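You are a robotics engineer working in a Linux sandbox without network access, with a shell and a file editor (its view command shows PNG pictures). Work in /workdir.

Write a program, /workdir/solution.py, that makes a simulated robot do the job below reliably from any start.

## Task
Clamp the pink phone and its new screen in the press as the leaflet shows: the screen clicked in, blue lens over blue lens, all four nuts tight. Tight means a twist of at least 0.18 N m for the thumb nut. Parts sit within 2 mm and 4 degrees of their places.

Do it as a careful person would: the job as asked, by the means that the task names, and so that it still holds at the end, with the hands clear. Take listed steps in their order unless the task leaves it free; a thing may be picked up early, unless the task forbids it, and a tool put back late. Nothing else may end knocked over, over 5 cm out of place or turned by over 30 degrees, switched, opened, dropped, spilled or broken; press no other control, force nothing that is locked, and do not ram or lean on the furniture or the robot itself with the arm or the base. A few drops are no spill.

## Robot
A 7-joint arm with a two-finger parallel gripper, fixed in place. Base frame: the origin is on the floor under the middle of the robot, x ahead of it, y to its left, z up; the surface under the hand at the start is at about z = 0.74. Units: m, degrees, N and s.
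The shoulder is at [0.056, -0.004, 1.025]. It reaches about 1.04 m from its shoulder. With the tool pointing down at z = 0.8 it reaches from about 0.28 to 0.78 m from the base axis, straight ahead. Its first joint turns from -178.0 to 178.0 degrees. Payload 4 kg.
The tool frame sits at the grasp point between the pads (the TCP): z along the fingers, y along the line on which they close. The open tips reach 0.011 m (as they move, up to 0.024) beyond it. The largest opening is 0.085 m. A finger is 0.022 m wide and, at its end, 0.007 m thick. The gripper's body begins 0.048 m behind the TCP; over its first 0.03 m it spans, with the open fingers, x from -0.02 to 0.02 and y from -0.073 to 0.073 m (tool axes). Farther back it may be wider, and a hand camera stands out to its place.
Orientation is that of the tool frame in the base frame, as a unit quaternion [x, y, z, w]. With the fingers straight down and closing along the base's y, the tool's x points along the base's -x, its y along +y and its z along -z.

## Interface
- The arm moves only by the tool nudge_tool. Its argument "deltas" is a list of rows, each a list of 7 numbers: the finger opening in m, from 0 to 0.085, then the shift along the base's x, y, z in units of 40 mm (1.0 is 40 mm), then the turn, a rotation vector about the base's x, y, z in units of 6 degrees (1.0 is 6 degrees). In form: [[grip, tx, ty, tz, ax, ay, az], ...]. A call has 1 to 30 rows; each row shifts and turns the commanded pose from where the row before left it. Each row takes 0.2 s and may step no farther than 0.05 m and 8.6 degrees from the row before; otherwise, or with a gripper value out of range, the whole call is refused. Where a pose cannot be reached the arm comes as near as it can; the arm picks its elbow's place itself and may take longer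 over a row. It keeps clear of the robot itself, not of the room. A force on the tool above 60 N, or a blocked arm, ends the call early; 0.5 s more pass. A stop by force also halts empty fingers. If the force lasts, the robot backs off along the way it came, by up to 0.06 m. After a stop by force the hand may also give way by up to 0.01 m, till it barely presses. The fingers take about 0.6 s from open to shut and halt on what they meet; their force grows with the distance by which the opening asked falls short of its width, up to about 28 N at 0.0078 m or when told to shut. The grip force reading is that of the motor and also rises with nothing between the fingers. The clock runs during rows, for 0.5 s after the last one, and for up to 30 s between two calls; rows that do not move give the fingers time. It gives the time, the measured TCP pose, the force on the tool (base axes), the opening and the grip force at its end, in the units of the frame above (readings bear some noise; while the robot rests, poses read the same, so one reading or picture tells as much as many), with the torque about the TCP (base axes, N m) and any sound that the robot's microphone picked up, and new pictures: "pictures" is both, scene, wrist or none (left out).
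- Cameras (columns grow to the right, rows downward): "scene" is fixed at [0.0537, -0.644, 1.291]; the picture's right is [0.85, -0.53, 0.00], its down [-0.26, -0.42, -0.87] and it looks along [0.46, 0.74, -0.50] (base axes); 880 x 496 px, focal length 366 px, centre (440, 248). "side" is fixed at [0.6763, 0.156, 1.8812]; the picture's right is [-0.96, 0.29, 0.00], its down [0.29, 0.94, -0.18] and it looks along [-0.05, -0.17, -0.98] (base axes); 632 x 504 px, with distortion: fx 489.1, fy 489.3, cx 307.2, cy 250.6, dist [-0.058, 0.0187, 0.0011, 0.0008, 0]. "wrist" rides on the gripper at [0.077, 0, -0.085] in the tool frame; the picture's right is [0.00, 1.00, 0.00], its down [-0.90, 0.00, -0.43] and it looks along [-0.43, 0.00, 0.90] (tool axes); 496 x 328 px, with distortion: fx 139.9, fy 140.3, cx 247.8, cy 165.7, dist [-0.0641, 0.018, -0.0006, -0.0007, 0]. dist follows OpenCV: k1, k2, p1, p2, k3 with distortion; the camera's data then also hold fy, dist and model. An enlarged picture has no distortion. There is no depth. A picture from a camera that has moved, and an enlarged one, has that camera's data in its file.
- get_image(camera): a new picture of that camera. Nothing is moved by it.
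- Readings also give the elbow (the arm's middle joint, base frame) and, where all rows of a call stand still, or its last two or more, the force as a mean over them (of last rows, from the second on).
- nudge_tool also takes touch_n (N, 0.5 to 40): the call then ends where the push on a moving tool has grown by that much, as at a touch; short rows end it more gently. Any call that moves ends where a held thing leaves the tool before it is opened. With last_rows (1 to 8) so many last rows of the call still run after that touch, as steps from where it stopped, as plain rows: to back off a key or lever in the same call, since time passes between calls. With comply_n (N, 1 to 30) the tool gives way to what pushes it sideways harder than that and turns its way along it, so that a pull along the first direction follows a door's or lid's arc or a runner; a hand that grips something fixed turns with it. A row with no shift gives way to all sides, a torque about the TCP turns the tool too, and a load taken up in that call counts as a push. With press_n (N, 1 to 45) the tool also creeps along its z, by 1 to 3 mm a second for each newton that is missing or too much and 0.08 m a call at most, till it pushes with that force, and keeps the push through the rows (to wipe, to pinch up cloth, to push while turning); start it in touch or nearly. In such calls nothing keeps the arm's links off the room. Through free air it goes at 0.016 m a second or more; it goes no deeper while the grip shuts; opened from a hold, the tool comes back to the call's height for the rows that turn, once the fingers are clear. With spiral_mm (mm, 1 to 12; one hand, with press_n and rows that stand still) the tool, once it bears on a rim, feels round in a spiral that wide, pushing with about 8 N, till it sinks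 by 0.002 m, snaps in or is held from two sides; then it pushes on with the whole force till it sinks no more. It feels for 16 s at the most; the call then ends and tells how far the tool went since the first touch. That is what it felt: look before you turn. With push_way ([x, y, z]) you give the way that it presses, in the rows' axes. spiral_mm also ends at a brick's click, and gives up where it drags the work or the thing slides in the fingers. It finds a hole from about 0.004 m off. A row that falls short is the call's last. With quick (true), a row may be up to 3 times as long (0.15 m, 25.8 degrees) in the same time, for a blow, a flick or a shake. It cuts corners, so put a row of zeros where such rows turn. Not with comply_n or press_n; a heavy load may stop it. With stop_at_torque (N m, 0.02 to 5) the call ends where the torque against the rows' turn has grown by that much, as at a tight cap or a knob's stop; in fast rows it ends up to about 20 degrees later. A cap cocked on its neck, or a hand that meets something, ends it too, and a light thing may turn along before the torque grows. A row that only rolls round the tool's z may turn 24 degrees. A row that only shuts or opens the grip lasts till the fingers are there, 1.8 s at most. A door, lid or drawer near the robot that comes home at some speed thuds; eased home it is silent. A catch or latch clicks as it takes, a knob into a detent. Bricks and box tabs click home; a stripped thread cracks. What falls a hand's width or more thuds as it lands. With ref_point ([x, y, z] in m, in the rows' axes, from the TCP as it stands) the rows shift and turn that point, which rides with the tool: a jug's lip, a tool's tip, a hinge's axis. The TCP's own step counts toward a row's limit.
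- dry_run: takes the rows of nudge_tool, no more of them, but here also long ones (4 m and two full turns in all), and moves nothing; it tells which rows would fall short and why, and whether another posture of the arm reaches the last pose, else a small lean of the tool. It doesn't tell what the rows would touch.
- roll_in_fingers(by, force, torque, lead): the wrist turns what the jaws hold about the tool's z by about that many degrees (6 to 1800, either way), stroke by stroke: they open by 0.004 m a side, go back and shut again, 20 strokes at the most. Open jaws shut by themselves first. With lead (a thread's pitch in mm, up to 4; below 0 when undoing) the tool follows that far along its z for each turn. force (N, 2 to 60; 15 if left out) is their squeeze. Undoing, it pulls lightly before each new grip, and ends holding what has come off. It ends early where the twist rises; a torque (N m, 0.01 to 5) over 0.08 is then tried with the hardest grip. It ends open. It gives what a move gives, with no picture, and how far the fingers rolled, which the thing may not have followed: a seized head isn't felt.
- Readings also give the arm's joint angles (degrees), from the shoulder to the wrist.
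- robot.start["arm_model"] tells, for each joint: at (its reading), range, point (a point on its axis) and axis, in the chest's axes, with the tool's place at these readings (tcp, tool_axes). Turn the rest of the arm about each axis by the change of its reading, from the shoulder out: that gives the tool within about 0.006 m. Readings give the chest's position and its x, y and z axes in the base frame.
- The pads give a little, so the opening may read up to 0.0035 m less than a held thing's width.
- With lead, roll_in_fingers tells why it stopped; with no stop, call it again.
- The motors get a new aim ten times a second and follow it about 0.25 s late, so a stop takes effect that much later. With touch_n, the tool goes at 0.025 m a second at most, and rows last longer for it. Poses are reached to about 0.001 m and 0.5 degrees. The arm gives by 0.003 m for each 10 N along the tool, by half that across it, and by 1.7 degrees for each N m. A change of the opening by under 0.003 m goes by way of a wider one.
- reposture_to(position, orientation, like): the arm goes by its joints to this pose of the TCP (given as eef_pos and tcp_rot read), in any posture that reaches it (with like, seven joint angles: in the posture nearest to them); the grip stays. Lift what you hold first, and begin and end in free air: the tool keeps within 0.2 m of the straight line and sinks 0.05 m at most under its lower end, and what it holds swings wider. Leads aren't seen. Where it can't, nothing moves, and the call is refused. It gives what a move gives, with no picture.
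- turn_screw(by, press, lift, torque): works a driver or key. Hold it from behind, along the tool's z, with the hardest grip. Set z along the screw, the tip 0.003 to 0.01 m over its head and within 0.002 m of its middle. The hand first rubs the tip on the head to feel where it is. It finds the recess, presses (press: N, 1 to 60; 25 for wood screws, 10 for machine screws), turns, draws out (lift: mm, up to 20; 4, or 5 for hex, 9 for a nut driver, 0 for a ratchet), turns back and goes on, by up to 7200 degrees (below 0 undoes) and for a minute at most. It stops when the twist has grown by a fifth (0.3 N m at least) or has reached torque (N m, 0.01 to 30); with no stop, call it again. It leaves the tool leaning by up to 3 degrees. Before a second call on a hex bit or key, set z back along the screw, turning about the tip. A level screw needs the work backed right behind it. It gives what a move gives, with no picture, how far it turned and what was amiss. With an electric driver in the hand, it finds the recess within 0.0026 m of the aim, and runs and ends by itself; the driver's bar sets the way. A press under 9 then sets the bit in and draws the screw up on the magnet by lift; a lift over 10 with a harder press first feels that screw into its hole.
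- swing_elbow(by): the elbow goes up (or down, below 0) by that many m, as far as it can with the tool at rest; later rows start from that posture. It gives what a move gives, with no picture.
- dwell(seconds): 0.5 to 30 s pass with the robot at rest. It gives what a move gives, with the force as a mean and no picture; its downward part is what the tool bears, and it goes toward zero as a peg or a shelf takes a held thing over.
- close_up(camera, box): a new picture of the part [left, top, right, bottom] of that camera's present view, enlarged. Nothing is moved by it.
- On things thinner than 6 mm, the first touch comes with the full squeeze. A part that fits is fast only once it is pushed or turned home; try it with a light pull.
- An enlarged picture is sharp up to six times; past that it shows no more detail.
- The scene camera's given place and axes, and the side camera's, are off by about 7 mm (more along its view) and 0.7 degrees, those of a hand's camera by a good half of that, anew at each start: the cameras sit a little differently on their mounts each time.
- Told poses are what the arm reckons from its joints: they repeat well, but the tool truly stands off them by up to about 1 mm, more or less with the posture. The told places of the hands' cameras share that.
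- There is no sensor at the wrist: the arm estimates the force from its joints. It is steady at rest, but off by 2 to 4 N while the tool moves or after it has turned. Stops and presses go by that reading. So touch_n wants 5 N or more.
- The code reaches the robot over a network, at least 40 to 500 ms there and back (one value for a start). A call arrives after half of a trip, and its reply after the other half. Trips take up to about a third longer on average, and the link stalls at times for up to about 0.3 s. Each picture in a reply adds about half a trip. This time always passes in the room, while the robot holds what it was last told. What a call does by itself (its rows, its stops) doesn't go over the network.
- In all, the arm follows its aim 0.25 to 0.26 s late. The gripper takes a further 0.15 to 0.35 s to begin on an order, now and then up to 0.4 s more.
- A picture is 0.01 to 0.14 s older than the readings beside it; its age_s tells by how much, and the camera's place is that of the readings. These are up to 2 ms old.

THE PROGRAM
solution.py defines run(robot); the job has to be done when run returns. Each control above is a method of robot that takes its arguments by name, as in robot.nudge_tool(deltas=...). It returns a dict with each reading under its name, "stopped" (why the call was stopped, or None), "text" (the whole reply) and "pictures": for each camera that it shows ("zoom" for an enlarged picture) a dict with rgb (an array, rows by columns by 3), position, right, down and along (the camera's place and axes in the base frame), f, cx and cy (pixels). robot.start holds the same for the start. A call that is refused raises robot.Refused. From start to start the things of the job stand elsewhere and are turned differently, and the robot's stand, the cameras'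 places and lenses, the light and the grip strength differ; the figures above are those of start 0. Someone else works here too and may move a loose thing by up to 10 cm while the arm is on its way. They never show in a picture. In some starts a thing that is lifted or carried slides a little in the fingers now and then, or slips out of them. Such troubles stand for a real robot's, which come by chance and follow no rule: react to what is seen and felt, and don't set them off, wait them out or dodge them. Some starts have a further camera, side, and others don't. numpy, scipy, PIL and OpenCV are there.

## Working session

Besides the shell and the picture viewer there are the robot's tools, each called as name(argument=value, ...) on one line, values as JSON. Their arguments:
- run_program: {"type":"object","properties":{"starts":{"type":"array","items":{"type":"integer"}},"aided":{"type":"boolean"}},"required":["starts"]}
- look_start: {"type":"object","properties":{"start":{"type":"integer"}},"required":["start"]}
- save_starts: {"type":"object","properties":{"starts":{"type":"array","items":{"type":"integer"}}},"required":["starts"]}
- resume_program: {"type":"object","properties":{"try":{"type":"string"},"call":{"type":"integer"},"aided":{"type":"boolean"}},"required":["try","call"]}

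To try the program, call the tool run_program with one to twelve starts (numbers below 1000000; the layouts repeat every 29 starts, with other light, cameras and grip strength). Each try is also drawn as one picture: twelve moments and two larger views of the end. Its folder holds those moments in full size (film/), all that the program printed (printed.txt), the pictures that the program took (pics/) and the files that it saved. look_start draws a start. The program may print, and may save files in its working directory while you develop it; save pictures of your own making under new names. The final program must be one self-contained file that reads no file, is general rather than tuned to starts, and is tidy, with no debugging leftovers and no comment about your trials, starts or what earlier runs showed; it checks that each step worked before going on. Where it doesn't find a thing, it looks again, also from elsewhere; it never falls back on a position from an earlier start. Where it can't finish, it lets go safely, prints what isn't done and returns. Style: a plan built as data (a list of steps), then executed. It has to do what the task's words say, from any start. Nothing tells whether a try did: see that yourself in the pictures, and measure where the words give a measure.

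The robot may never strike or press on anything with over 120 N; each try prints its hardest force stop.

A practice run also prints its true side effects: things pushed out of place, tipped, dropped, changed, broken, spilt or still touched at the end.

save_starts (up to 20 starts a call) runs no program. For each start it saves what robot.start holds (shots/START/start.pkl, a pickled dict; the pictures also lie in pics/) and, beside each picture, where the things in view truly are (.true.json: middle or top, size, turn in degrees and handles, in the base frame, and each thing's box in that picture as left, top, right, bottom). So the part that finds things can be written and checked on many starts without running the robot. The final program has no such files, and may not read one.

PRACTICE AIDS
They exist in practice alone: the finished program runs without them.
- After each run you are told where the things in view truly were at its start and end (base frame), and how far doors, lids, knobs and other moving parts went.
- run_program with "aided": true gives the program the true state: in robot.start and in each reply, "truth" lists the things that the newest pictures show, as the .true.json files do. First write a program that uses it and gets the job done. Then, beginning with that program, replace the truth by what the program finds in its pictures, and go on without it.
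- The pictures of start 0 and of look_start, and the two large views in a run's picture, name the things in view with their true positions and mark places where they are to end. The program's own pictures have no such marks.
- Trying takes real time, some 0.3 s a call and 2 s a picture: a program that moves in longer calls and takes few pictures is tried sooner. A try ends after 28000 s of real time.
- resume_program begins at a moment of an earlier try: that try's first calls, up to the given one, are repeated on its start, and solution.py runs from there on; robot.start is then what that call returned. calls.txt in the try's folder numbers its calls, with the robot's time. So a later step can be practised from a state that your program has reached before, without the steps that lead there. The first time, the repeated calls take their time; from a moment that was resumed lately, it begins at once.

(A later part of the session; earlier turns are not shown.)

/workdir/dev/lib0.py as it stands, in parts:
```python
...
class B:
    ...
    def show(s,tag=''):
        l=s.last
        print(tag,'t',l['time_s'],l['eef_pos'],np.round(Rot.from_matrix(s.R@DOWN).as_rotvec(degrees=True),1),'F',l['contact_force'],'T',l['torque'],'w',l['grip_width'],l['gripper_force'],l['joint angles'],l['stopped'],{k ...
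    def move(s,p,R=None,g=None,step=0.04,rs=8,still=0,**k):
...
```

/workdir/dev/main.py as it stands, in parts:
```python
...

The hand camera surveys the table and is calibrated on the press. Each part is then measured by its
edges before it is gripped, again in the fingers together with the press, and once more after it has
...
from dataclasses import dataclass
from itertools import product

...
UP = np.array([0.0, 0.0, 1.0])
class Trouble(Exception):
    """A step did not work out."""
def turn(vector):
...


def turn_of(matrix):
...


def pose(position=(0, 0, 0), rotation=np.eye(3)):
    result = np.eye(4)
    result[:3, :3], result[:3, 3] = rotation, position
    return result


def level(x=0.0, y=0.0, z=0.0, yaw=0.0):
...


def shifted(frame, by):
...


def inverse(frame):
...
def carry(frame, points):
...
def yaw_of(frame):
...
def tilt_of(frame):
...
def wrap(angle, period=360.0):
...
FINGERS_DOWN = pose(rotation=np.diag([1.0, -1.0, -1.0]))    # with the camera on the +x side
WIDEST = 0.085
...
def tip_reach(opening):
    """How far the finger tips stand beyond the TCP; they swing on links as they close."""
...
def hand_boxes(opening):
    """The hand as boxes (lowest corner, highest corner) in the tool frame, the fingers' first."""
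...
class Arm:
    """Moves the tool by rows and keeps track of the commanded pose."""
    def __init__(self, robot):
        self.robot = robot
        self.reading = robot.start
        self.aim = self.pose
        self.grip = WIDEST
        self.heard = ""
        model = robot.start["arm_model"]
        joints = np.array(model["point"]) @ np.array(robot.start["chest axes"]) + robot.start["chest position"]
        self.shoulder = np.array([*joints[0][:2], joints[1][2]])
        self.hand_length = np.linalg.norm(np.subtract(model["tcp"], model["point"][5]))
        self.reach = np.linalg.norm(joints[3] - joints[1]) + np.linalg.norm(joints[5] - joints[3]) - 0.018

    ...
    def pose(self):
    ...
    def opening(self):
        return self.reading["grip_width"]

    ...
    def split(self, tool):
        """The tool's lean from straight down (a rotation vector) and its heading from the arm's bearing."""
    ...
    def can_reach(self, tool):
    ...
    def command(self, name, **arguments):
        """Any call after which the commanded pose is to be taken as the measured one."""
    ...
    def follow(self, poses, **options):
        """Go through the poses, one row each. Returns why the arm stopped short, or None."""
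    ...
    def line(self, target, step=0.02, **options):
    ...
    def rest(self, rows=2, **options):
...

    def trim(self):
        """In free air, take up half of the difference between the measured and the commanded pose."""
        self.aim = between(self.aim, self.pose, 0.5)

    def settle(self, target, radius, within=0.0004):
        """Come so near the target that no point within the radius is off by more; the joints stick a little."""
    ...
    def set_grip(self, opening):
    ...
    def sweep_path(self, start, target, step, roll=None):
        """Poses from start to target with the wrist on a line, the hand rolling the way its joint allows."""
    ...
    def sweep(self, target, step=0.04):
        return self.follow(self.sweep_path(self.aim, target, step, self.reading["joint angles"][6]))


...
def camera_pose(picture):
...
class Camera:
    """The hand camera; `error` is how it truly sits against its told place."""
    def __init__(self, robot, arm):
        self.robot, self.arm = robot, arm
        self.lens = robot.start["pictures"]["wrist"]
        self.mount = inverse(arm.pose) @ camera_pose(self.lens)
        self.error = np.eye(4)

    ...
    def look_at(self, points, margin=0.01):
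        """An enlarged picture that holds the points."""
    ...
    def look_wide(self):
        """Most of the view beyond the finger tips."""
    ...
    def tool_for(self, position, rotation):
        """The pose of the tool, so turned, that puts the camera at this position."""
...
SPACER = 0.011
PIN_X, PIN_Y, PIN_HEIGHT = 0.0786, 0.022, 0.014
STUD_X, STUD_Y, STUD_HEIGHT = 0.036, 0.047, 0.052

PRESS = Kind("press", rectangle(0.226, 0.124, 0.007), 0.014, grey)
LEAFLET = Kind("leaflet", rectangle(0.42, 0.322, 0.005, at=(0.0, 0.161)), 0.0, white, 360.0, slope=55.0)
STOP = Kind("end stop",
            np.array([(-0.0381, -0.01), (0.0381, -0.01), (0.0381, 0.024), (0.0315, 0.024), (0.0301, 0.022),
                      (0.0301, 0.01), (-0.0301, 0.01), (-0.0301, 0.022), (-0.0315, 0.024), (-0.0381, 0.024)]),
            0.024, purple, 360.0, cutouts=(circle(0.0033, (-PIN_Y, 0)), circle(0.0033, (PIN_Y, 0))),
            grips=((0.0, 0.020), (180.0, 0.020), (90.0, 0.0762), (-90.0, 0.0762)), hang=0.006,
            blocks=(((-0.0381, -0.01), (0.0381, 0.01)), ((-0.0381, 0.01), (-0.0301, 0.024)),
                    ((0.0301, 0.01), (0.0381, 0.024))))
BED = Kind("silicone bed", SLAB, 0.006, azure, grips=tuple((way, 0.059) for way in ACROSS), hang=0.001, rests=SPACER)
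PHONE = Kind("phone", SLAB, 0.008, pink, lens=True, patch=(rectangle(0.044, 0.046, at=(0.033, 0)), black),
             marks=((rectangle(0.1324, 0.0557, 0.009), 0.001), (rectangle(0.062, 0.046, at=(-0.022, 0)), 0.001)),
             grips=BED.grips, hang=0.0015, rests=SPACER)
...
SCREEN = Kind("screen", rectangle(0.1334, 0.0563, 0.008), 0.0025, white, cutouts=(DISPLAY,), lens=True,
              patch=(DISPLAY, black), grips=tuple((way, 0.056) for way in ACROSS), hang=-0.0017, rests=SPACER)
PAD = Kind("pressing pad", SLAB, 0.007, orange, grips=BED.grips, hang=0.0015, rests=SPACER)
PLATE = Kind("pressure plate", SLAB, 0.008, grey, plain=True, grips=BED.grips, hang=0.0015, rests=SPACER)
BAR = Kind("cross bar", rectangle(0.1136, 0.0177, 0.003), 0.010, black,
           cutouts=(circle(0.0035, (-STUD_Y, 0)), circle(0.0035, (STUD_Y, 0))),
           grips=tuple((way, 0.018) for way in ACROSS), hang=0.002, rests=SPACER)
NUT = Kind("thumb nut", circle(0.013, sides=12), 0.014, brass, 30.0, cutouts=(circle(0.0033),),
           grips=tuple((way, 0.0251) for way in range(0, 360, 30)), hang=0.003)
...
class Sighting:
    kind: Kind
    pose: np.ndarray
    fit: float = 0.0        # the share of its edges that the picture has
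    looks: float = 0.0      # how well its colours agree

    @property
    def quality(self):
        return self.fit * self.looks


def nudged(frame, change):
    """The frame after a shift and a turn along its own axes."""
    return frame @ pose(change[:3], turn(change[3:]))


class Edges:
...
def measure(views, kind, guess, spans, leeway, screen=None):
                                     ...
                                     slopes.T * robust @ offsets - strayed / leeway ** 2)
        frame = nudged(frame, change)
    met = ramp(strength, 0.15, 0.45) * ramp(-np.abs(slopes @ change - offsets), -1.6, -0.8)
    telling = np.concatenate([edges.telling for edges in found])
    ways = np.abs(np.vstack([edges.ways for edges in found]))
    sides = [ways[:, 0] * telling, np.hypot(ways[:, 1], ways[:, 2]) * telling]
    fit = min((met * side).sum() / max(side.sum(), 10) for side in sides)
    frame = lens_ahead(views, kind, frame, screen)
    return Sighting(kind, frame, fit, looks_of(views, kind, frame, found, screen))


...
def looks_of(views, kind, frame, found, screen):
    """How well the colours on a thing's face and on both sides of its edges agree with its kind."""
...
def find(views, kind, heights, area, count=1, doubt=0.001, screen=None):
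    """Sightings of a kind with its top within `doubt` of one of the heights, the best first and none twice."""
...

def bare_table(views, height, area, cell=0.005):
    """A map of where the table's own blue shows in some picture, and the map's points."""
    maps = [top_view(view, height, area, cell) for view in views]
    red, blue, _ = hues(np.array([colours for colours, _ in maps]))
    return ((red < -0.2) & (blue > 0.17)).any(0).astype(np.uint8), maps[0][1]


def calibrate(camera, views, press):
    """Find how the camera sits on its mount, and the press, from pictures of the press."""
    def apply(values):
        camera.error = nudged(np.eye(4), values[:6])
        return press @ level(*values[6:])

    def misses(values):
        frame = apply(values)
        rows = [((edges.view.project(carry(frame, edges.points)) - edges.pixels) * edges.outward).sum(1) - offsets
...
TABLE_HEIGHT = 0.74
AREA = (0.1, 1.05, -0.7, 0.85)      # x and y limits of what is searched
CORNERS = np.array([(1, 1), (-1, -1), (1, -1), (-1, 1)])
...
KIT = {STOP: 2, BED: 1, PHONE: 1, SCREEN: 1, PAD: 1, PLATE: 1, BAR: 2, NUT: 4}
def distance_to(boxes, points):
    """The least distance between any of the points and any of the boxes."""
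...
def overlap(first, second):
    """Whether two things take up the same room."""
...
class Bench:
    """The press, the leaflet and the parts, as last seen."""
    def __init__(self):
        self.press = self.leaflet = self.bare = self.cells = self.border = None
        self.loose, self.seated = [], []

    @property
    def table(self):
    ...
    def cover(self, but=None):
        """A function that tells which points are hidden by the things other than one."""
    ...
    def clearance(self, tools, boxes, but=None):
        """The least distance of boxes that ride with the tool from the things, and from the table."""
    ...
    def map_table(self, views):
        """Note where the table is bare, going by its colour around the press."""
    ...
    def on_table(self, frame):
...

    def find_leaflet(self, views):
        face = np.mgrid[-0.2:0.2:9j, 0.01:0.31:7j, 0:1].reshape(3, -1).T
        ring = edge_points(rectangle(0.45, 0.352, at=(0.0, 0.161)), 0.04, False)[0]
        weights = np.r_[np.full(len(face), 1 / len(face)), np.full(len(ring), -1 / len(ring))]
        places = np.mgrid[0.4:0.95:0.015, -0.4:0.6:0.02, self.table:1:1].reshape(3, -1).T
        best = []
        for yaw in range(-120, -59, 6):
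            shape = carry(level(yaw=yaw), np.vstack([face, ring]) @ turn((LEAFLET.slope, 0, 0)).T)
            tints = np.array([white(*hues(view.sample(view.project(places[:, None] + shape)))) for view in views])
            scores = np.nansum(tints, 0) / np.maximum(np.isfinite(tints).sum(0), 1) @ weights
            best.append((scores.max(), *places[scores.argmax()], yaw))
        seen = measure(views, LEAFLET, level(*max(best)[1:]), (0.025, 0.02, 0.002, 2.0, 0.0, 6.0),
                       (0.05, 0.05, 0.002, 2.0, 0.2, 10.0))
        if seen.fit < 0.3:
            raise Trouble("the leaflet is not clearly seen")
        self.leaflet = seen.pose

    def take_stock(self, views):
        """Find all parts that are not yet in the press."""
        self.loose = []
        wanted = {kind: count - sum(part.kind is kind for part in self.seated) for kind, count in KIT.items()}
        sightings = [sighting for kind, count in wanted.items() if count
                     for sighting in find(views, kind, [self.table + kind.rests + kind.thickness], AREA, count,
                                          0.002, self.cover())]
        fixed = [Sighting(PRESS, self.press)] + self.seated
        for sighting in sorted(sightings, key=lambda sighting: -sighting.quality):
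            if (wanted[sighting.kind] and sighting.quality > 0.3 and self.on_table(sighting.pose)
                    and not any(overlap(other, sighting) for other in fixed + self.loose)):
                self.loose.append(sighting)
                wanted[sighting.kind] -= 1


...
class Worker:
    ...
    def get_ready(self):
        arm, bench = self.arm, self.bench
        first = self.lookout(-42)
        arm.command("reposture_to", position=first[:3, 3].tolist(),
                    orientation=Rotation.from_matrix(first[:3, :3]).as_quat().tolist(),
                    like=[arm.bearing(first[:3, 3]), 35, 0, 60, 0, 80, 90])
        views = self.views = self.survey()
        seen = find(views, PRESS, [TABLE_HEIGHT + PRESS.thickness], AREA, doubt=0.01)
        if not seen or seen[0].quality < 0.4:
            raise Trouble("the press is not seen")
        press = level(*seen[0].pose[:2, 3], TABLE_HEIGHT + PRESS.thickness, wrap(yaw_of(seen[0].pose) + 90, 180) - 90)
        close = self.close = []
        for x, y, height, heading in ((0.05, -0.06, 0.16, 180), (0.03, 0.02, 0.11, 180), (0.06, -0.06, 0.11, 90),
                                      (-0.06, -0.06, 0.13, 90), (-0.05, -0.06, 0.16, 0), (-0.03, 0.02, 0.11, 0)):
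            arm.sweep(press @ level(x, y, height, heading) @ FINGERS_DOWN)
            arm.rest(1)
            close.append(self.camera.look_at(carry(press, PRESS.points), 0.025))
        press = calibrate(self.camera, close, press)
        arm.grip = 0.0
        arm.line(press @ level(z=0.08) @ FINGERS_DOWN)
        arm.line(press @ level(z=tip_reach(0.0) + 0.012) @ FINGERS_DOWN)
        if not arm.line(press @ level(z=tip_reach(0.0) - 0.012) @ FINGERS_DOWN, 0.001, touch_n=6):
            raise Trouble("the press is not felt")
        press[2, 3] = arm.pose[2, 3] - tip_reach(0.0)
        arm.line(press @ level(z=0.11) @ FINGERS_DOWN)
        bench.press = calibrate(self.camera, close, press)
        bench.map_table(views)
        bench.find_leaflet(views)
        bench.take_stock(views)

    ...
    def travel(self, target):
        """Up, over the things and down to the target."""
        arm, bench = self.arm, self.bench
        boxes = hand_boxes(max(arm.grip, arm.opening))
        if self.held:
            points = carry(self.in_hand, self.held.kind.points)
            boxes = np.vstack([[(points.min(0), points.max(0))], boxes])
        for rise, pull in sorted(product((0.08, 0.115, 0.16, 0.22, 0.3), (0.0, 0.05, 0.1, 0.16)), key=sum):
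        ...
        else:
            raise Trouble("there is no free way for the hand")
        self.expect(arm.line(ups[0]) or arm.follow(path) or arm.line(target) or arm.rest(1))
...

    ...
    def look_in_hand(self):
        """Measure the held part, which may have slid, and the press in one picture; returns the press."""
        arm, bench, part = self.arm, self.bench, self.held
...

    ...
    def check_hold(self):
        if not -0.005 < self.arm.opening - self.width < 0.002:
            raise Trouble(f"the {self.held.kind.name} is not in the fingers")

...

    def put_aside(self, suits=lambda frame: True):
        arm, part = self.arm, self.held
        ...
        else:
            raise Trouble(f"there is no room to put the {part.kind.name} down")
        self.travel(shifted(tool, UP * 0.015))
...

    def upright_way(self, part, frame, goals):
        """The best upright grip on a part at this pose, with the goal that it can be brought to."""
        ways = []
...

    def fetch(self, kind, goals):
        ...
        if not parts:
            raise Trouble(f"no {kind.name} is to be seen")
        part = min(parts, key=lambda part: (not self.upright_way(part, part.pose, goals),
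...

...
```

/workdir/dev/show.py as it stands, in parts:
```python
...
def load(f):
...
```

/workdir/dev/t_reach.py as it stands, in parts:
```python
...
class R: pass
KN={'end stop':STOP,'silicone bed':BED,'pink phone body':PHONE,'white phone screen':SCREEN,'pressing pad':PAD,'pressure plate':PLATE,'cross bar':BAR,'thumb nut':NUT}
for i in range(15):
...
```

```bash
cd /workdir/dev; cp -r src src_v1; python3 - <<'EOF'
def sub(f,a,b):
    s=open(f).read(); assert s.count(a)==1,(f,a,s.count(a)); open(f,'w').write(s.replace(a,b))
sub('src/00_head.py','from itertools import product','from itertools import cycle, product')
sub('src/20_arm.py','''    def trim(self):''','''    def lift(self, by, step=0.01):
        return self.line(shifted(self.aim, UP * by), step)

    def lower(self, height, step=0.001, touch_n=6):
        """Go straight down to that height or till the tool bears, going on after a graze; True if it bears."""
        for _ in range(8):
            before = self.pose[2, 3]
            if not self.line(shifted(self.aim, UP * (height - self.aim[2, 3])), step, touch_n=touch_n):
                return False
            if before - self.pose[2, 3] < 0.0006:
                break
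        return True

    def trim(self):''')
s=open('src/50_fit.py').read()
a=s.index('def bare_table('); b=s.index('def calibrate(')
open('src/50_fit.py','w').write(s[:a]+s[b:])
sub('src/50_fit.py','''    fit: float = 0.0        # the share of its edges that the picture has
    looks: float = 0.0      # how well its colours agree
''','''    fit: float = 0.0        # the share of its edges that the picture has, along or across it, whichever is less
    looks: float = 0.0      # how well its colours agree
    outline: float = 0.0    # the share of all its edges that the picture has
''')
sub('src/50_fit.py','''    return Sighting(kind, frame, fit, looks_of(views, kind, frame, found, screen))''',
'''    outline = (met * telling).sum() / max(telling.sum(), 10)
    return Sighting(kind, frame, fit, looks_of(views, kind, frame, found, screen), outline)''')
sub('src/50_fit.py','''        return self.fit * self.looks
''','''        return self.fit * self.looks

    def stray(self, target):
        """How far, seen from above, any point of it lies from where it would be at the target."""
        angle = wrap(yaw_of(self.pose) - yaw_of(target), 360.0 if self.kind.lens else self.kind.period)
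        sweep = 0.0 if self.kind is NUT else self.kind.radius * abs(np.radians(angle))
        return np.linalg.norm(self.pose[:2, 3] - target[:2, 3]) + sweep
''')
s=open('src/60_bench.py').read()
a=s.index('    def take_stock(')
s=s[:a]+'''    def missing(self):
        return {kind: count - sum(part.kind is kind for part in self.seated + self.loose) for kind, count in KIT.items()}

    def admit(self, sightings, least):
        """Add to the loose parts the best sightings that are of a missing kind and have room where they are."""
        for sighting in sorted(sightings, key=lambda sighting: -sighting.quality):
            others = [Sighting(PRESS, self.press)] + self.seated + self.loose
            if (self.missing()[sighting.kind] and sighting.quality > least and self.on_table(sighting.pose)
                    and not any(overlap(other, sighting) for other in others)):
                self.loose.append(sighting)

    def take_stock(self, views):
        """Find the parts that are not yet in the press: where last seen, as laid out, or lying on something."""
        last_seen, self.loose = self.loose, []
        self.admit([max((measure([view], part.kind, part.pose, (0.003, 0.003, 0.001, 0.3, 0.3, 2.0),
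                                 (0.003, 0.003, 0.0005, 0.2, 0.2, 3.0), self.cover()) for view in views),
                        key=lambda sighting: sighting.quality) for part in last_seen], 0.7)
        for supports, doubt, least in (((0.0, SPACER), 0.002, 0.6), ((0.0, SPACER, 0.025, 0.044), 0.008, 0.3)):
            self.admit([sighting for kind, count in self.missing().items() if count
                        for sighting in find(views, kind, np.add(supports, self.table + kind.thickness), AREA,
                                             KIT[kind], doubt, self.cover())], least)
'''
s=s.replace("        self.loose, self.seated = [], []\n","        self.loose, self.seated, self.spacers = [], [], []\n")
open('src/60_bench.py','w').write(s)
EOF
cat > src/65_grip.py <<'EOF'


# ---------------------------------------------------------------- ways to hold a part

@dataclass
class Grip:
    """A pinch across a part. The hand may lean about the line on which the fingers close, come in
    twisted, so that the part turns as they close, and take the part off its middle."""
    kind: Kind
    heading: float
    width: float
    lean: float = 0.0
    twist: float = 0.0
    along: float = 0.0

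    @property
    def opening(self):
        return min(WIDEST, self.width + 0.014 + 0.05 * np.tan(np.radians(abs(self.twist))))

    @property
    def hold(self):
        """The tool in the part's frame once the fingers are shut."""
        rotation = turn(UP * self.heading) @ FINGERS_DOWN[:3, :3] @ turn((0, self.lean, 0))
        tip = np.array([self.along, 0.0, self.kind.hang - self.kind.thickness])
        return pose(tip - rotation[:, 2] * tip_reach(self.width), rotation)

    def tool(self, frame, table):
        """Where the tool takes a part that lies at this pose, its finger tips clear of the table."""
        tool = frame @ level(yaw=self.twist) @ self.hold
        lowest = carry(tool, [(side * 0.011, 0, tip_reach(self.width)) for side in (-1, 1)])[:, 2].min()
        return shifted(tool, UP * max(0.0, table + min(0.004, frame[2, 3] - table - 0.002) - lowest))


def upright_grips(kind):
    return [Grip(kind, heading, width) for heading, width in kind.grips]


def all_grips(kind):
    """The plainest first."""
    shifts = (0.0, -0.012, 0.012, -0.024, 0.024) if kind.period == 180 else (0.0,)
    grips = [Grip(kind, heading, width, lean, twist, along) for heading, width in kind.grips
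             for lean in range(-54, 55, 3) for along in shifts
             for twist in ((0, -10, 10, -20, 20) if width < 0.025 else (0,))]
    return sorted(grips, key=lambda grip: abs(grip.lean) + 0.8 * abs(grip.twist) + 1500 * abs(grip.along))
EOF
cat > src/70_work.py <<'EOF'


# ---------------------------------------------------------------- looking, moving and handling

def expect(stopped):
    if stopped:
        raise Trouble(f"the arm stopped short ({stopped})")


class Handler:
    """Finds parts, picks them up and sets them down."""

    def __init__(self, robot):
        self.arm = Arm(robot)
        self.camera = Camera(robot, self.arm)
        self.bench = Bench()
        self.held = self.in_hand = self.width = None
        self.blocked = []       # poses of the tool that did not work out
        self.viewpoints = cycle(((0, 0.40, 0.57), (10, 0.34, 0.50), (-8, 0.36, 0.64), (4, 0.44, 0.45)))

    def travel(self, target):
        """Up, over the things and down to the target."""
        arm, bench = self.arm, self.bench
        boxes = hand_boxes(max(arm.grip, arm.opening))
        if self.held:
            points = carry(self.in_hand, self.held.kind.points)
            boxes = np.vstack([[(points.min(0), points.max(0))], boxes])
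        for rise, pull in sorted(product((0.08, 0.115, 0.16, 0.22, 0.3), (0.0, 0.05, 0.1, 0.16)), key=sum):
            ups = [shifted(end, UP * max(0.0, bench.table + rise - end[2, 3])) for end in (arm.aim, target)]
            pulled = [shifted(up, -pull * turn(UP * arm.bearing(up[:3, 3]))[:, 0]) for up in ups]
            stations = [ups[0], *pulled, ups[1]] if pull else ups
            path = [tool for start, end in zip(stations, stations[1:])
                    for tool in arm.sweep_path(start, end, 0.04, arm.split(start)[1])]
            if bench.clearance(path, boxes, self.held) > 0.012:
                break
        else:
            raise Trouble("there is no free way for the hand")
        expect(arm.line(ups[0]) or arm.follow(path) or arm.line(target) or arm.rest(1))
        arm.trim()

    def room(self, tool, opening, but=None):
        """The hand's clearance as it comes down to this pose; negative if it cannot get there."""
        if not self.arm.can_reach(tool) or any(np.abs(tool - other).max() < 0.006 for other in self.blocked):
            return -1.0
        return self.bench.clearance([shifted(tool, UP * rise) for rise in (0.0, 0.02, 0.04, 0.07)],
                                    hand_boxes(opening), but)

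    def feel_top(self, frame, within=0.005):
        """How far above this pose the shut finger tips, which hover over it, meet a surface."""
        arm = self.arm
        tool = level(*frame[:2, 3], frame[2, 3] + tip_reach(0.0), yaw_of(arm.aim)) @ FINGERS_DOWN
        arm.set_grip(0.0)
        expect(arm.line(shifted(tool, UP * (within + 0.004)), 0.005, touch_n=10))
        touched = arm.lower(tool[2, 3] - within - 0.004)
        height = arm.pose[2, 3] - tool[2, 3]
        arm.lift(0.03)
        if not touched:
            raise Trouble("there is nothing to be felt where it should be")
        return height

    # -- looking

    def lookouts(self):
        """Poses from which the camera overlooks the table, other ones at each call."""
        swing, height, distance = next(self.viewpoints)
        tools = []
        for bearing in range(swing - 42, swing + 40, 20):
            facing = turn(UP * bearing)
            position = np.r_[self.arm.shoulder[:2], TABLE_HEIGHT + height] + distance * facing[:, 0]
            rotation = facing @ turn((0, -10, 0)) @ turn(UP * 90) @ FINGERS_DOWN[:3, :3]
            tools.append(self.camera.tool_for(position, rotation))
        return tools

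    def survey(self, tools):
        views = []
        for tool in tools:
            self.arm.sweep(tool)
            self.arm.rest(1)
            views.append(self.camera.look_wide())
        return views

    def look_round(self):
        tools = self.lookouts()
        self.arm.grip = WIDEST
        self.travel(tools[0])
        views = self.survey(tools)
        self.bench.map_table(views)
        self.bench.take_stock(views)

    def inspect(self, part, shift, lift, lean):
        """Measure a part that lies within these bounds of where it is thought to be."""
        view = self.camera.look_at(carry(part.pose, part.kind.points), 0.006 + shift)
        spin = min(15.0, np.degrees(shift / part.kind.radius))
        return measure([view], part.kind, part.pose, (shift, shift, lift, lean, lean, spin),
                       (0.02, 0.02, lift, lean, lean, 20.0), self.bench.cover(part))

    def look_in_hand(self):
        """Measure the held part, which may have slid, and the press in one picture; returns the press."""
        arm, bench, part = self.arm, self.bench, self.held
        part.pose = arm.pose @ self.in_hand
        view = self.camera.look_at(np.vstack([carry(part.pose, part.kind.points),
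                                              carry(bench.press, PRESS.points)]), 0.005)
        across = np.abs(self.in_hand[1, :2]) if part.kind is not NUT else np.zeros(2)
        firm, slid = (measure([view], part.kind, part.pose, spans, spans / 2, bench.cover(part))
                      for spans in (np.r_[0.003 - 0.002 * across, 0.0005, 0.3, 0.3, 1.0],
                                    np.r_[0.012 - 0.011 * across, 0.007, 0.5 + 12 * across, 1.0]))
        seen = slid if slid.outline > firm.outline + 0.1 else firm
        if seen.outline * seen.looks < 0.35 or seen.pose[:3, 0] @ part.pose[:3, 0] < 0:
            raise Trouble(f"the {part.kind.name} does not lie in the fingers as expected")
        part.pose, self.in_hand = seen.pose, inverse(view.tool) @ seen.pose
        press = measure([view], PRESS, bench.press, (0.002, 0.002, 0.001, 0, 0, 0.5),
                        (0.001, 0.001, 0.0003, 0.05, 0.05, 0.3), bench.cover())
        return press.pose if press.fit > 0.4 else bench.press

    # -- picking up

    def pick(self, part, grip):
        arm, bench, kind = self.arm, self.bench, part.kind
        arm.grip = grip.opening
        planned = grip.tool(part.pose, bench.table)
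        self.travel(shifted(planned, UP * (kind.thickness + 0.025)))
        seen = self.inspect(part, 0.008, 0.002, 0.3)
        if seen.quality < 0.4:
            raise Trouble(f"the {kind.name} is not where it was seen")
        flip = 180.0 * (seen.pose[:3, 0] @ part.pose[:3, 0] < 0)
        part.pose = seen.pose
        tool = grip.tool(part.pose @ level(yaw=flip), bench.table)
        self.blocked.append(planned)
        expect(arm.line(shifted(tool, UP * (kind.thickness + 0.008)), 0.01, touch_n=10))
        if arm.lower(tool[2, 3], 0.004, 10) or arm.settle(tool, 0.0, 0.0008):
            raise Trouble(f"the fingers met something on their way to the {kind.name}")
        self.in_hand = inverse(arm.pose) @ part.pose @ level(yaw=grip.twist)
        arm.set_grip(grip.width - 0.009)
        self.held, self.width = part, grip.width
        self.check_hold()
        self.blocked.pop()
        if kind.period == 180 and kind.outline.max(0)[1] > 0.02 and abs(part.pose[2, 3] - kind.thickness - bench.table - SPACER) < 0.002:
            bench.spacers.append(level(*part.pose[:2, 3], bench.table + SPACER, yaw_of(part.pose)))
        expect(arm.lift(0.03))
        self.check_hold()

    def holds(self):
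        return self.held is not None and -0.005 < self.arm.opening - self.width < 0.002

    def check_hold(self):
        if not self.holds():
            raise Trouble(f"the {self.held.kind.name} is not in the fingers")

    def upright_way(self, part, frame, goals):
        """The best upright grip on a part at this pose, with the goal that it can be brought to."""
        arm, ways = self.arm, []
        for grip in upright_grips(part.kind):
            tool = grip.tool(frame, self.bench.table)
            room = self.room(tool, grip.opening, part)
            for goal in goals:
                if room > 0.003 and arm.can_reach(goal @ grip.hold):
                    roll = abs(arm.split(tool)[1]) + abs(arm.split(goal @ grip.hold)[1])
                    ways.append((roll / 100 - min(room, 0.01) * 300 + grip.width * 20, len(ways), grip, goal))
        return min(ways)[2:] if ways else None

    def any_grip(self, part):
        for least, grip in product((0.003, 0.0005), all_grips(part.kind)):
            if self.room(grip.tool(part.pose, self.bench.table), grip.opening, part) > least:
                return grip
        self.blocked = []
        raise Trouble(f"the {part.kind.name} cannot be reached")

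    def fetch(self, kind, goals):
        """Take a part of this kind with the hand upright, by way of a handier spot if need be."""
        bench = self.bench
        parts = [part for part in bench.loose if part.kind is kind]
        if not parts:
            raise Trouble(f"no {kind.name} is to be seen")
        part = min(parts, key=lambda part: (not bench.on_press(part), not self.upright_way(part, part.pose, goals),
                                            np.linalg.norm(part.pose[:3, 3] - self.arm.shoulder)))
        if not self.upright_way(part, part.pose, goals):
            self.pick(part, self.any_grip(part))
            self.put_aside(lambda spot: self.upright_way(part, spot, goals))
        grip, goal = self.upright_way(part, part.pose, goals)
        self.pick(part, grip)
        return goal

    # -- setting down

    def let_go(self):
        arm = self.arm
        if self.held:
            self.held.pose, self.held = arm.pose @ self.in_hand, None
        arm.set_grip(arm.opening + 0.011)
        arm.lift(0.035)
        arm.aim = arm.pose

    def put_aside(self, suits=lambda spot: True):
        arm, part = self.arm, self.held
        for spot in self.bench.free_spots(part, arm.shoulder):
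            tool = spot @ inverse(self.in_hand)
            if self.room(tool, self.width + 0.01, part) > 0.003 and suits(spot):
                break
        else:
            raise Trouble(f"there is no room to put the {part.kind.name} down")
        self.travel(shifted(tool, UP * 0.02))
        self.check_hold()
        if not arm.lower(tool[2, 3] - 0.005, 0.002) or arm.pose[2, 3] - tool[2, 3] > 0.008:
            self.blocked.append(tool)
            raise Trouble(f"the spot for the {part.kind.name} is not as it was seen")
        self.let_go()
        part.pose = spot

    def free_hand(self):
        """Set down whatever is in the fingers, aside or else where it is, and rise."""
        arm = self.arm
        arm.rest(1)
        for _ in range(3):
            if self.holds():
                try:
                    self.put_aside()
                except Trouble:
                    arm.lift(0.02)
        if arm.opening > arm.grip + 0.003:
            arm.lower(self.bench.table, 0.003)
        self.let_go()
EOF
cat > src/75_build.py <<'EOF'


# ---------------------------------------------------------------- the steps of the job

class Worker(Handler):
    """Each step raises Trouble unless it is seen or felt to have worked, and may then be begun again."""

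    def get_ready(self):
        """Find the press, calibrate the camera on it, feel its height, and find the leaflet and the parts."""
        arm, bench, camera = self.arm, self.bench, self.camera
        tools = self.lookouts()
        arm.grip = WIDEST
        arm.command("reposture_to", position=tools[0][:3, 3].tolist(),
                    orientation=Rotation.from_matrix(tools[0][:3, :3]).as_quat().tolist(),
                    like=[arm.bearing(tools[0][:3, 3]), 35, 0, 60, 0, 80, 90])
        views = self.survey(tools)
        seen = find(views, PRESS, [TABLE_HEIGHT + PRESS.thickness], AREA, doubt=0.01)
        if not seen or seen[0].quality < 0.4:
            raise Trouble("the press is not seen")
        press = level(*seen[0].pose[:2, 3], TABLE_HEIGHT + PRESS.thickness, wrap(yaw_of(seen[0].pose) + 90, 180) - 90)
        close = []
        for x, y, height, heading in ((0.05, -0.06, 0.16, 180), (0.03, 0.02, 0.11, 180), (0.06, -0.06, 0.11, 90),
                                      (-0.06, -0.06, 0.13, 90), (-0.05, -0.06, 0.16, 0), (-0.03, 0.02, 0.11, 0)):
            arm.sweep(press @ level(x, y, height, heading) @ FINGERS_DOWN)
            arm.rest(1)
            close.append(camera.look_at(carry(press, PRESS.points), 0.025))
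        press = calibrate(camera, close, press)
        arm.line(press @ level(z=0.1) @ FINGERS_DOWN)
        press = shifted(press, UP * self.feel_top(press, 0.01))
        arm.lift(0.05)
        bench.press = calibrate(camera, close, press)
        bench.map_table(views)
        bench.find_leaflet(views)
        bench.take_stock(views)

    def recover(self):
        """After a mishap, empty the hand and see where everything is now."""
        if self.bench.leaflet is None:
            self.arm.lift(max(0.0, TABLE_HEIGHT + 0.2 - self.arm.aim[2, 3]))
        else:
            self.free_hand()
            self.look_round()

    # -- building up the stack

    def line_up(self, place, rise):
        """Hold the part that high above its place in the press; returns the tool's pose with the part home."""
        expect(self.arm.line(shifted(self.bench.press @ place @ inverse(self.in_hand), UP * rise), 0.01))
        self.check_hold()
        return self.look_in_hand() @ place @ inverse(self.in_hand)

    def insert(self, kind, place, rim, short=0.0):
        """Fetch a part, lower it past the rim to its place, or at most `short` of it, and let it go."""
        arm, press = self.arm, self.bench.press
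        turns = [0.0] if kind.lens else np.arange(0.0, 360.0, kind.period)
        place = inverse(press) @ self.fetch(kind, [press @ place @ level(yaw=yaw) for yaw in turns])
        part, bottom = self.held, place[2, 3] - kind.thickness
        over, enough = STUD_HEIGHT + 0.02 - bottom, short + min(0.003, (rim - bottom) / 2)
        self.travel(shifted(press @ place @ inverse(self.in_hand), UP * over))
        self.line_up(place, over)
        for attempt in range(6):
            home = self.line_up(place, rim - bottom + 0.005)
            arm.settle(shifted(home, UP * (rim - bottom + 0.0018)), 0.0 if kind is NUT else kind.radius)
            arm.lower(home[2, 3] - 0.004)
            self.check_hold()
            if attempt and arm.pose[2, 3] - home[2, 3] > enough:
                arm.rest(2, press_n=12, spiral_mm=3)
                self.check_hold()
            if arm.pose[2, 3] - home[2, 3] <= enough:
                self.let_go()
                return part
            arm.lift(home[2, 3] + rim - bottom + 0.01 - arm.pose[2, 3], 0.003)
            arm.aim = arm.pose
        raise Trouble(f"the {kind.name} does not go into its place")

    def hover(self, part, target):
        """Hold the open hand over a place in the press, and return what lies about there."""
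        grip, _ = self.upright_way(part, shifted(target, UP * 0.05), [target]) or (None, None)
        if grip is None:
            raise Trouble("the hand cannot get over the press")
        self.arm.grip = grip.opening
        self.travel(shifted(target @ grip.hold, UP * 0.04))

    def seen_at(self, part, target):
        seen = self.inspect(Sighting(part.kind, part.pose), 0.004, 0.002, 1.0) if False else self.inspect(part, 0.004, 0.002, 1.0)
        return seen.outline * seen.looks > 0.3 and seen.stray(target) < 0.004

    def seat(self, kind, place, rim):
        """Put a part in its place, unless it has fallen there."""
        bench = self.bench
        target, depth = bench.press @ place, rim - place[2, 3] + kind.thickness
        part = next((part for part in bench.loose if part.kind is kind and part.stray(target) < 0.008), None)
        if part:
            self.hover(part, target)
        if not (part and self.seen_at(part, target) and self.feel_top(target) < min(0.002, depth / 3)):
            part = self.insert(kind, place, rim)
            if not self.seen_at(part, target) or (depth < 0.004 and self.feel_top(target) > depth / 3):
                raise Trouble(f"the {kind.name} does not sit in its place")
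        part.pose = target
        bench.loose.remove(part)
        bench.seated.append(part)

    def coax(self, part, target):
        """Slide a part to its place under two finger tips and push it down; returns how high it then stands."""
        arm, spread = self.arm, 0.025
        top = level(*part.pose[:2, 3], part.pose[2, 3] + tip_reach(spread), yaw_of(arm.aim)) @ FINGERS_DOWN
        slide = level(*target[:2, 3], 0, yaw_of(target)) @ inverse(level(*part.pose[:2, 3], 0, yaw_of(part.pose)))
        arm.set_grip(spread)
        expect(arm.line(shifted(top, UP * 0.006), 0.005, touch_n=10))
        arm.lower(target[2, 3] + tip_reach(spread) - 0.005)
        arm.lift(-0.002)
        goal = (slide @ arm.pose)[:3, 3]
        arm.line(slide @ arm.aim, 0.0005)
        for _ in range(4):
            behind = (goal - arm.pose[:3, 3]) * (1, 1, 0)
            if np.linalg.norm(behind) > 0.0003:
                arm.line(shifted(arm.aim, behind), 0.0005)
        arm.lift(-0.008, 0.001)
        height = arm.pose[2, 3] - tip_reach(spread) - target[2, 3]
        arm.lift(0.012, 0.002)
        arm.grip = 0.07
        arm.lift(0.033, 0.005)
        arm.aim = arm.pose
        return height

    def fit_screen(self, height):
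        """Lay the screen on the phone, lens over lens, and press it till it clicks."""
        arm, bench = self.arm, self.bench
        phone = bench.seated[-1]
        screen = next((part for part in bench.loose if part.kind is SCREEN and part.stray(phone.pose) < 0.02), None)
        if screen:
            self.hover(screen, phone.pose)
        else:
            self.hover(phone, phone.pose)
            seen = self.inspect(phone, 0.002, 0.0003, 0.1)
            if seen.stray(phone.pose) > 0.004:
                raise Trouble("the phone does not lie as it should")
            phone.pose, arm.heard = seen.pose, ""
        target = level(*phone.pose[:2, 3], bench.press[2, 3] + height, yaw_of(phone.pose))
        screen = screen or self.insert(SCREEN, inverse(bench.press) @ target, 0.024, 0.004)
        for _ in range(8):
            seen = self.inspect(screen, 0.004, 0.002, 1.0)
            if seen.quality < 0.3 or seen.stray(target) > 0.02:
                raise Trouble("the screen does not lie on the phone, lens over lens")
            screen.pose = seen.pose
            if self.coax(screen, target) < 0.001 and "snap" in arm.heard:
                bench.loose.remove(screen)
                bench.seated.append(screen)
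                return
        raise Trouble("the screen does not click in")

    # -- clamping

    def screw(self, place, torque):
        """Turn the nut on a stud down to its place, till the twist has risen to the torque."""
        arm, bench = self.arm, self.bench
        target = bench.press @ place
        nut = min((part for part in bench.seated if part.kind is NUT), key=lambda part: part.stray(target))
        grip = min(upright_grips(NUT), key=lambda grip: abs(arm.split(target @ grip.hold)[1]))
        for _ in range(10):
            tool = level(*target[:2, 3], nut.pose[2, 3], yaw_of(target)) @ grip.hold
            arm.grip = grip.opening
            self.travel(shifted(tool, UP * 0.02))
            if arm.lower(tool[2, 3], 0.003, 10) or arm.settle(tool, 0.0, 0.0008):
                raise Trouble("the fingers met something on their way to the nut")
            reading = arm.command("roll_in_fingers", by=720, lead=THREAD_PITCH * 1000, torque=torque)
            arm.grip = grip.opening
            arm.lift(0.03)
            arm.aim = arm.pose
            height = self.feel_top(target, 0.008)
            nut.pose = shifted(target, UP * height)
            if "twist" in (reading["stopped"] or "") and height < 0.001:
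                return
        raise Trouble("the nut does not come tight")

    def withdraw(self):
        self.arm.grip = WIDEST
        self.travel(self.lookouts()[2])
EOF
cat > src/80_plan.py <<'EOF'


# ---------------------------------------------------------------- the plan

STUDS = CORNERS * (STUD_X, STUD_Y)      # in crosswise order
NUT_SET, NUT_DOWN = 0.0605, 0.054       # the top of a nut where its thread begins, and on the bar
SNUG, TIGHT = 0.06, 0.3                 # N m

# A place is the pose of a part's top face in the press; after it comes the height of the rim to be passed.
PLAN = [
    ("survey the table", Worker.get_ready),
    ("set the first end stop", Worker.seat, STOP, level(PIN_X, 0, 0.024, 90), PIN_HEIGHT),
    ("set the second end stop", Worker.seat, STOP, level(-PIN_X, 0, 0.024, -90), PIN_HEIGHT),
    ("lay in the bed", Worker.seat, BED, level(z=0.006), STOP.thickness),
    ("lay in the phone", Worker.seat, PHONE, level(z=0.014), STOP.thickness),
    ("click in the screen", Worker.fit_screen, 0.015),
    ("lay on the pad", Worker.seat, PAD, level(z=0.022), STOP.thickness),
    ("lay on the plate", Worker.seat, PLATE, level(z=0.030), STOP.thickness),
    ("set the first bar", Worker.seat, BAR, level(STUD_X, 0, 0.040, 90), STUD_HEIGHT),
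    ("set the second bar", Worker.seat, BAR, level(-STUD_X, 0, 0.040, 90), STUD_HEIGHT),
    *((f"set nut {number} on its stud", Worker.seat, NUT, level(*stud, NUT_SET), STUD_HEIGHT)
      for number, stud in enumerate(STUDS, 1)),
    *((f"{verb} nut {number}", Worker.screw, level(*stud, NUT_DOWN), torque)
      for verb, torque in (("run down", SNUG), ("tighten", TIGHT)) for number, stud in enumerate(STUDS, 1)),
    ("take the hand away", Worker.withdraw),
]
ATTEMPTS = 6


def carry_out(robot, worker, title, action, *arguments):
    """Do one step, looking round and beginning again after a mishap; True if it got done."""
    for attempt in range(ATTEMPTS):
        try:
            if attempt:
                worker.recover()
            action(worker, *arguments)
            return True
        except (Trouble, robot.Refused) as trouble:
            print(f"{title}: {trouble}")
    return False


def run(robot):
    worker = Worker(robot)
    for number, step in enumerate(PLAN):
        if not carry_out(robot, worker, *step):
            carry_out(robot, worker, "let go", Worker.recover)
            print("Not done:", "; ".join(title for title, *_ in PLAN[number:]))
            return
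    print("The phone and its screen are clamped in the press.")
EOF
python3 - <<'EOF'
def sub(f,a,b):
    s=open(f).read(); assert s.count(a)==1,(f,a,s.count(a)); open(f,'w').write(s.replace(a,b))
sub('src/40_kinds.py','STUD_X, STUD_Y, STUD_HEIGHT = 0.036, 0.047, 0.052\n','STUD_X, STUD_Y, STUD_HEIGHT = 0.036, 0.047, 0.052\nTHREAD_PITCH = 0.001\n')
sub('src/75_build.py','self.inspect(Sighting(part.kind, part.pose), 0.004, 0.002, 1.0) if False else ','')
sub('src/70_work.py','''        if kind.period == 180 and kind.outline.max(0)[1] > 0.02 and abs(part.pose[2, 3] - kind.thickness - bench.table - SPACER) < 0.002:
            bench.spacers.append(level(*part.pose[:2, 3], bench.table + SPACER, yaw_of(part.pose)))
''','''        bench.note_spacer(part)
''')
sub('src/60_bench.py','''    def find_leaflet(''','''    def on_press(self, part):
        return distance_to(PRESS.boxes, carry(inverse(self.press), carry(part.pose, part.kind.solid)) * (1, 1, 0)) == 0

    def note_spacer(self, part):
        """Remember the spacer from which a broad part is taken."""
        raised = part.pose[2, 3] - part.kind.thickness - self.table
        if part.kind.radius > 0.06 and abs(raised - SPACER) < 0.002 and not self.on_press(part):
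            self.spacers.append(level(*part.pose[:2, 3], self.table + SPACER, yaw_of(part.pose)))

    def free_spots(self, part, shoulder):
        """Poses for a part in easy reach, the nearest first: the thin screen on a spacer, or on the bare table."""
        kind = part.kind
        if kind is SCREEN:
            yield from (spacer @ level(z=kind.thickness, yaw=yaw) for spacer in self.spacers for yaw in (0, 180))
        room = cv2.distanceTransform(self.bare.astype(np.uint8), cv2.DIST_L2, 5) * 0.005
        spots = self.cells[::3, ::3][room[::3, ::3] > kind.radius + 0.015]
        spots = spots[np.abs(np.linalg.norm(spots[:, :2] - shoulder[:2], axis=1) - 0.52) < 0.13]
        for other in self.loose:
            if other is not part:
                apart = np.linalg.norm(spots[:, :2] - other.pose[:2, 3], axis=1)
                spots = spots[apart > kind.radius + other.kind.radius + 0.015]
        for spot in spots[np.argsort(np.linalg.norm(spots - part.pose[:3, 3], axis=1))]:
            for swing in (0, -30, 30, -60, 60):
                yield level(*spot[:2], self.table + kind.thickness, yaw_of(part.pose) + swing)

    def find_leaflet(''')
EOF
cat > harness.py <<'EOF'
"""dev only: logging, state saving and resuming"""
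import sys,pickle,time,traceback,copy,builtins
import numpy as np
import main
from main import *
np.set_printoptions(suppress=True,linewidth=200)
KINDS={k.name:k for k in [PRESS,LEAFLET,*KIT]}
TRUE={'end stop':'end stop','silicone bed':'silicone bed','phone':'pink phone body','screen':'white phone screen','pressing pad':'pressing pad','pressure plate':'pressure plate','cross bar':'cross bar','thumb nut':'thumb nut'}
def mm(v): return np.round(np.asarray(v)*1e3,1)
class Proxy:
    def __init__(s,robot,base=0): s.r=robot; s.start=robot.start; s.Refused=robot.Refused; s.n=base; s.log=open('trace.txt','w'); s.last=robot.start; s.truth=None; s.hook=None
    def say(s,*a): s.log.write(' '.join(str(x) for x in a)+'\n'); s.log.flush()
    def __getattr__(s,name):
        f=getattr(s.r,name)
        def call(**k):
            if s.hook: s.hook(name,k)
            r=f(**k); s.n+=1
            if r.get('truth'): s.truth=r['truth']
            a={x:(len(y) if x=='deltas' else y) for x,y in k.items() if x not in ('position','orientation','like','camera')}
            if 'eef_pos' in r:
                s.last=r
                extra={x:y for x,y in r.items() if x not in ('time_s','eef_pos','tcp_rot','contact_force','torque','grip_width','gripper_force','joint angles','elbow','chest position','chest axes','text','pictures','stopped','truth','mean force') and not x.startswith('joints allow') and not x.startswith('stopped in')}
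                a=' '.join(f'{x[:5]}={y}' for x,y in a.items())
                st=(r['stopped'] or '').replace('the force on the tool changed by as much as was asked','TOUCH').replace('stopped in ','')[:50].split('; the comm')[0]
                s.say(f"{s.n} {name[:5]} {a} t={r['time_s']} p={r['eef_pos']} F={r['contact_force']} w={r['grip_width']} j={np.round(r['joint angles']).astype(int).tolist()} {st} {extra or ''}".replace(', ',','))
            else: s.say(s.n,name,a.get('box',''))
            return r
        return call
class Cam: pass
def strip(view):
    v=copy.copy(view); v.camera=Cam(); v.camera.error=view.camera.error.copy(); v.camera.mount=view.camera.mount; v.rgb=v.rgb.astype(np.uint8); return v
def dump_bench(b):
    d=dict(vars(b)); 
    for k in ('loose','seated'): d[k]=[(p.kind.name,p.pose.copy(),p.fit,p.looks) for p in d[k]]
    return d
def load_bench(d):
    b=Bench(); vars(b).update(d)
    for k in ('loose','seated'): setattr(b,k,[Sighting(KINDS[n],P,f,l) for n,P,f,l in d[k]])
    return b
def brief(x):
    if isinstance(x,Kind): return x.name
    if isinstance(x,Sighting): return f'<{x.kind.name} {mm(x.pose[:3,3])} yaw {yaw_of(x.pose):.1f} tilt {tilt_of(x.pose):.1f} q {x.fit:.2f}*{x.looks:.2f}>'
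    if isinstance(x,Grip): return f'<grip h{x.heading:.0f} l{x.lean} t{x.twist} a{x.along}>'
    if isinstance(x,np.ndarray) and x.shape==(4,4): return f'[{mm(x[:3,3])} {yaw_of(x):.1f}]'
    if isinstance(x,float): return f'{x:.4f}'
    if isinstance(x,(bool,np.bool_,int,type(None),str)): return str(x)
    return '.'
def true_of(px,s):
    ts=px.truth if isinstance(px.truth,list) else (px.truth or {}).get('things',[])
    ts=[t for t in ts if t['name']==TRUE.get(s.kind.name)]
    if not ts: return ''
    c=carry(s.pose,[0,s.kind.outline[:,1].max()/2+s.kind.outline[:,1].min()/2,-s.kind.thickness/2]); t=min(ts,key=lambda t:np.linalg.norm(t['centre']-c))
    return f"true-seen={mm(t['centre']-c)} tilt {t['tilt']}"
def setup(robot,state=None):
    st=pickle.load(open(state,'rb')) if state else None
    if st:
        for k in ('arm_model',): robot.start[k]=st['start'][k]
        robot.start['pictures']=dict(robot.start.get('pictures') or {}); robot.start['pictures']['wrist']=st['start']['pictures']['wrist']
    px=Proxy(robot,st['calls'] if st else 0); w=Worker(px)
    w.first=st['start'] if st else {k:robot.start[k] for k in ('arm_model','pictures')}
    if st:
        w.camera.error,w.camera.mount=st['error'],st['mount']; w.bench=load_bench(st['bench']); w.arm.grip=st['grip']
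    orig=main.measure; w.records=[]
    def measure(views,kind,guess,spans,leeway,screen=None):
        r=orig(views,kind,guess,spans,leeway,screen)
        f=sys._getframe(1); who=f.f_code.co_name
        while who.startswith('<'): f=f.f_back; who=f.f_code.co_name
        if who not in ('find','calibrate','take_stock','hunt'):
            d=inverse(guess)@r.pose
            px.say(f"   m{len(w.records):03d} {who} {kind.name} fit={r.fit:.2f} all={r.outline:.2f} looks={r.looks:.2f} d={mm(d[:3,3])} r={np.round(turn_of(d),1)} {true_of(px,r)}")
            pickle.dump(dict(views=[strip(v) for v in views],kind=kind.name,guess=guess,spans=spans,leeway=leeway,pose=r.pose,bench=dump_bench(w.bench)|dict(bare=None,cells=None),call=px.n,truth=px.truth),open(f'm{len(w.records):03d}.pkl','wb'))
            w.records.append(0)
        return r
    main.measure=measure
    def wrap_method(cls,name):
        f=getattr(cls,name)
        def g(self,*a,**k):
            px.say(f' > {name}',*map(brief,a)); r=f(self,*a,**k)
            if r is not None: px.say(f' < {name}',brief(r))
            return r
        setattr(cls,name,g)
    for name in ('pick','put_aside','feel_top','coax','recover','let_go','seen_at','line_up','study','tip_over'):
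        if hasattr(Worker,name): wrap_method(Worker,name)
    ts=Bench.take_stock; w.stocks=0
    def take_stock(self,views,*a):
        pickle.dump(dict(views=[strip(v) for v in views],bench=dump_bench(self),call=px.n,truth=px.truth,args=a),open(f'stock{w.stocks}.pkl','wb')); w.stocks+=1
        t=time.process_time(); ts(self,views,*a)
        px.say(f'   stock{w.stocks-1} cpu {time.process_time()-t:.0f} missing',[k.name for k,c in self.missing().items() if c])
        for p in self.loose: px.say('    ',brief(p))
    Bench.take_stock=take_stock
    return w,px
def save(w,px,name):
    pickle.dump(dict(start=w.first,calls=px.n,error=w.camera.error,mount=w.camera.mount,bench=dump_bench(w.bench),aim=w.arm.aim,grip=w.arm.grip),open(f'state_{name}.pkl','wb'))
def steps(robot,state=None,first=0,last=99,prepare=None):
    w,px=setup(robot,state); t0=time.time()
    if prepare: prepare(w,px)
    def log(*a): px.say('!!',*a); builtins.print(f'@{px.n}',str(a[0])[:130])
    main.print=log
    for i,step in enumerate(PLAN):
        if not first<=i<=last: continue
        px.say(f'== {i} {step[0]}')
        if not carry_out(px,w,*step): print('FAILED at',i); break
        save(w,px,i+1)
    else: print('DONE')
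    print(f'real {time.time()-t0:.0f}s cpu {time.process_time():.0f}s')
    return w,px
def scene(w,px,at=None,r=35):
    at=w.bench.press[:3,3]+UP*0.02 if at is None else at
    sc=w.first['pictures']['scene']; p=carry(inverse(camera_pose(sc)),at); u,v=p[:2]/p[2]*sc['f']+(sc['cx'],sc['cy'])
    px.close_up(camera='scene',box=[int(u-r),int(v-r*0.6),int(u+r),int(v+r*0.55)])
def news(r):
    std=('time_s','eef_pos','tcp_rot','contact_force','torque','grip_width','gripper_force','joint angles','elbow','chest','joints allow','mean force')
    return [l for l in r['text'].split('\n') if not l.startswith(std)]
EOF
./build.sh; cat > ../solution.py <<'EOF'
import sys
sys.path.insert(0,'/workdir/dev')
from harness import *
def run(robot):
    w,px=steps(robot)
    scene(w,px,r=45)
EOF
cp ../solution.py dev_solution.py
```

```text
(no output)
```

run_program(starts=[0], aided=true)

```text
start 0: the program ran to its end; ended at 763 s after 405 calls; force stops 0; side effects: none; picture: runs/019_start0/film.png
truly, at the start (base frame, m): end stop middle [0.837, -0.378, 0.752], turned -176.0 degrees; end stop middle [0.651, 0.385, 0.752], turned 97.0 degrees; silicone bed middle [0.478, 0.146, 0.754], turned -74.0 degrees; pink phone body middle [0.563, 0.17, 0.755], turned -74.0 degrees; pressing pad middle [0.539, -0.301, 0.754], turned -88.0 degrees; pressure plate middle [0.627, -0.297, 0.755], turned -88.0 degrees; cross bar middle [0.693, -0.295, 0.756], turned -88.0 degrees; cross bar middle [0.741, -0.293, 0.756], turned -88.0 degrees; white phone screen middle [0.647, 0.195, 0.752], turned -74.0 degrees; thumb nut middle [0.748, 0.015, 0.747], turned 57.0 degrees; thumb nut middle [0.451, -0.18, 0.747], turned -130.0 degrees; thumb nut middle [0.76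, 0.088, 0.747], turned 87.0 degrees; thumb nut middle [0.732, -0.159, 0.747], turned -105.0 degrees; phone parts board middle [0.563, 0.17, 0.745], turned -74.0 degrees
truly, at the end (base frame, m): end stop middle [0.64, 0.042, 0.766], turned 90.0 degrees; end stop middle [0.64, -0.102, 0.766], turned -90.0 degrees; silicone bed middle [0.64, -0.031, 0.757], turned 90.0 degrees; pink phone body middle [0.563, 0.17, 0.755], turned -74.0 degrees; pressing pad middle [0.539, -0.301, 0.754], turned -88.0 degrees; pressure plate middle [0.627, -0.297, 0.755], turned -88.0 degrees; cross bar middle [0.693, -0.295, 0.756], turned -88.0 degrees; cross bar middle [0.741, -0.293, 0.756], turned -88.0 degrees; white phone screen middle [0.647, 0.195, 0.752], turned -74.0 degrees; thumb nut middle [0.748, 0.015, 0.747], turned 57.0 degrees; thumb nut middle [0.451, -0.18, 0.747], turned -130.0 degrees; thumb nut middle [0.76, 0.088, 0.747], turned 87.0 degrees; thumb nut middle [0.732, -0.159, 0.747], turned -105.0 degrees; phone parts board middle [0.563, 0.17, 0.745], turned -74.0 degrees; screen press leaflet middle [0.889, -0.03, 0.873], turned -90.0 degrees
truly, parts that move: light switch rocker turns from -7 (shut) to 7 (open) degrees: 7 at the start, 7 to 7 on the way, 7 at the end
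@205 lay in the bed: the silicone bed does not go into its place
@269 lay in the phone: the phone is not where it was seen
@296 lay in the phone: the phone is not where it was seen
@323 lay in the phone: the phone is not where it was seen
@350 lay in the phone: the phone is not where it was seen
@377 lay in the phone: the phone is not where it was seen
@404 lay in the phone: the phone is not where it was seen
FAILED at 4
real 801s cpu 207s
```

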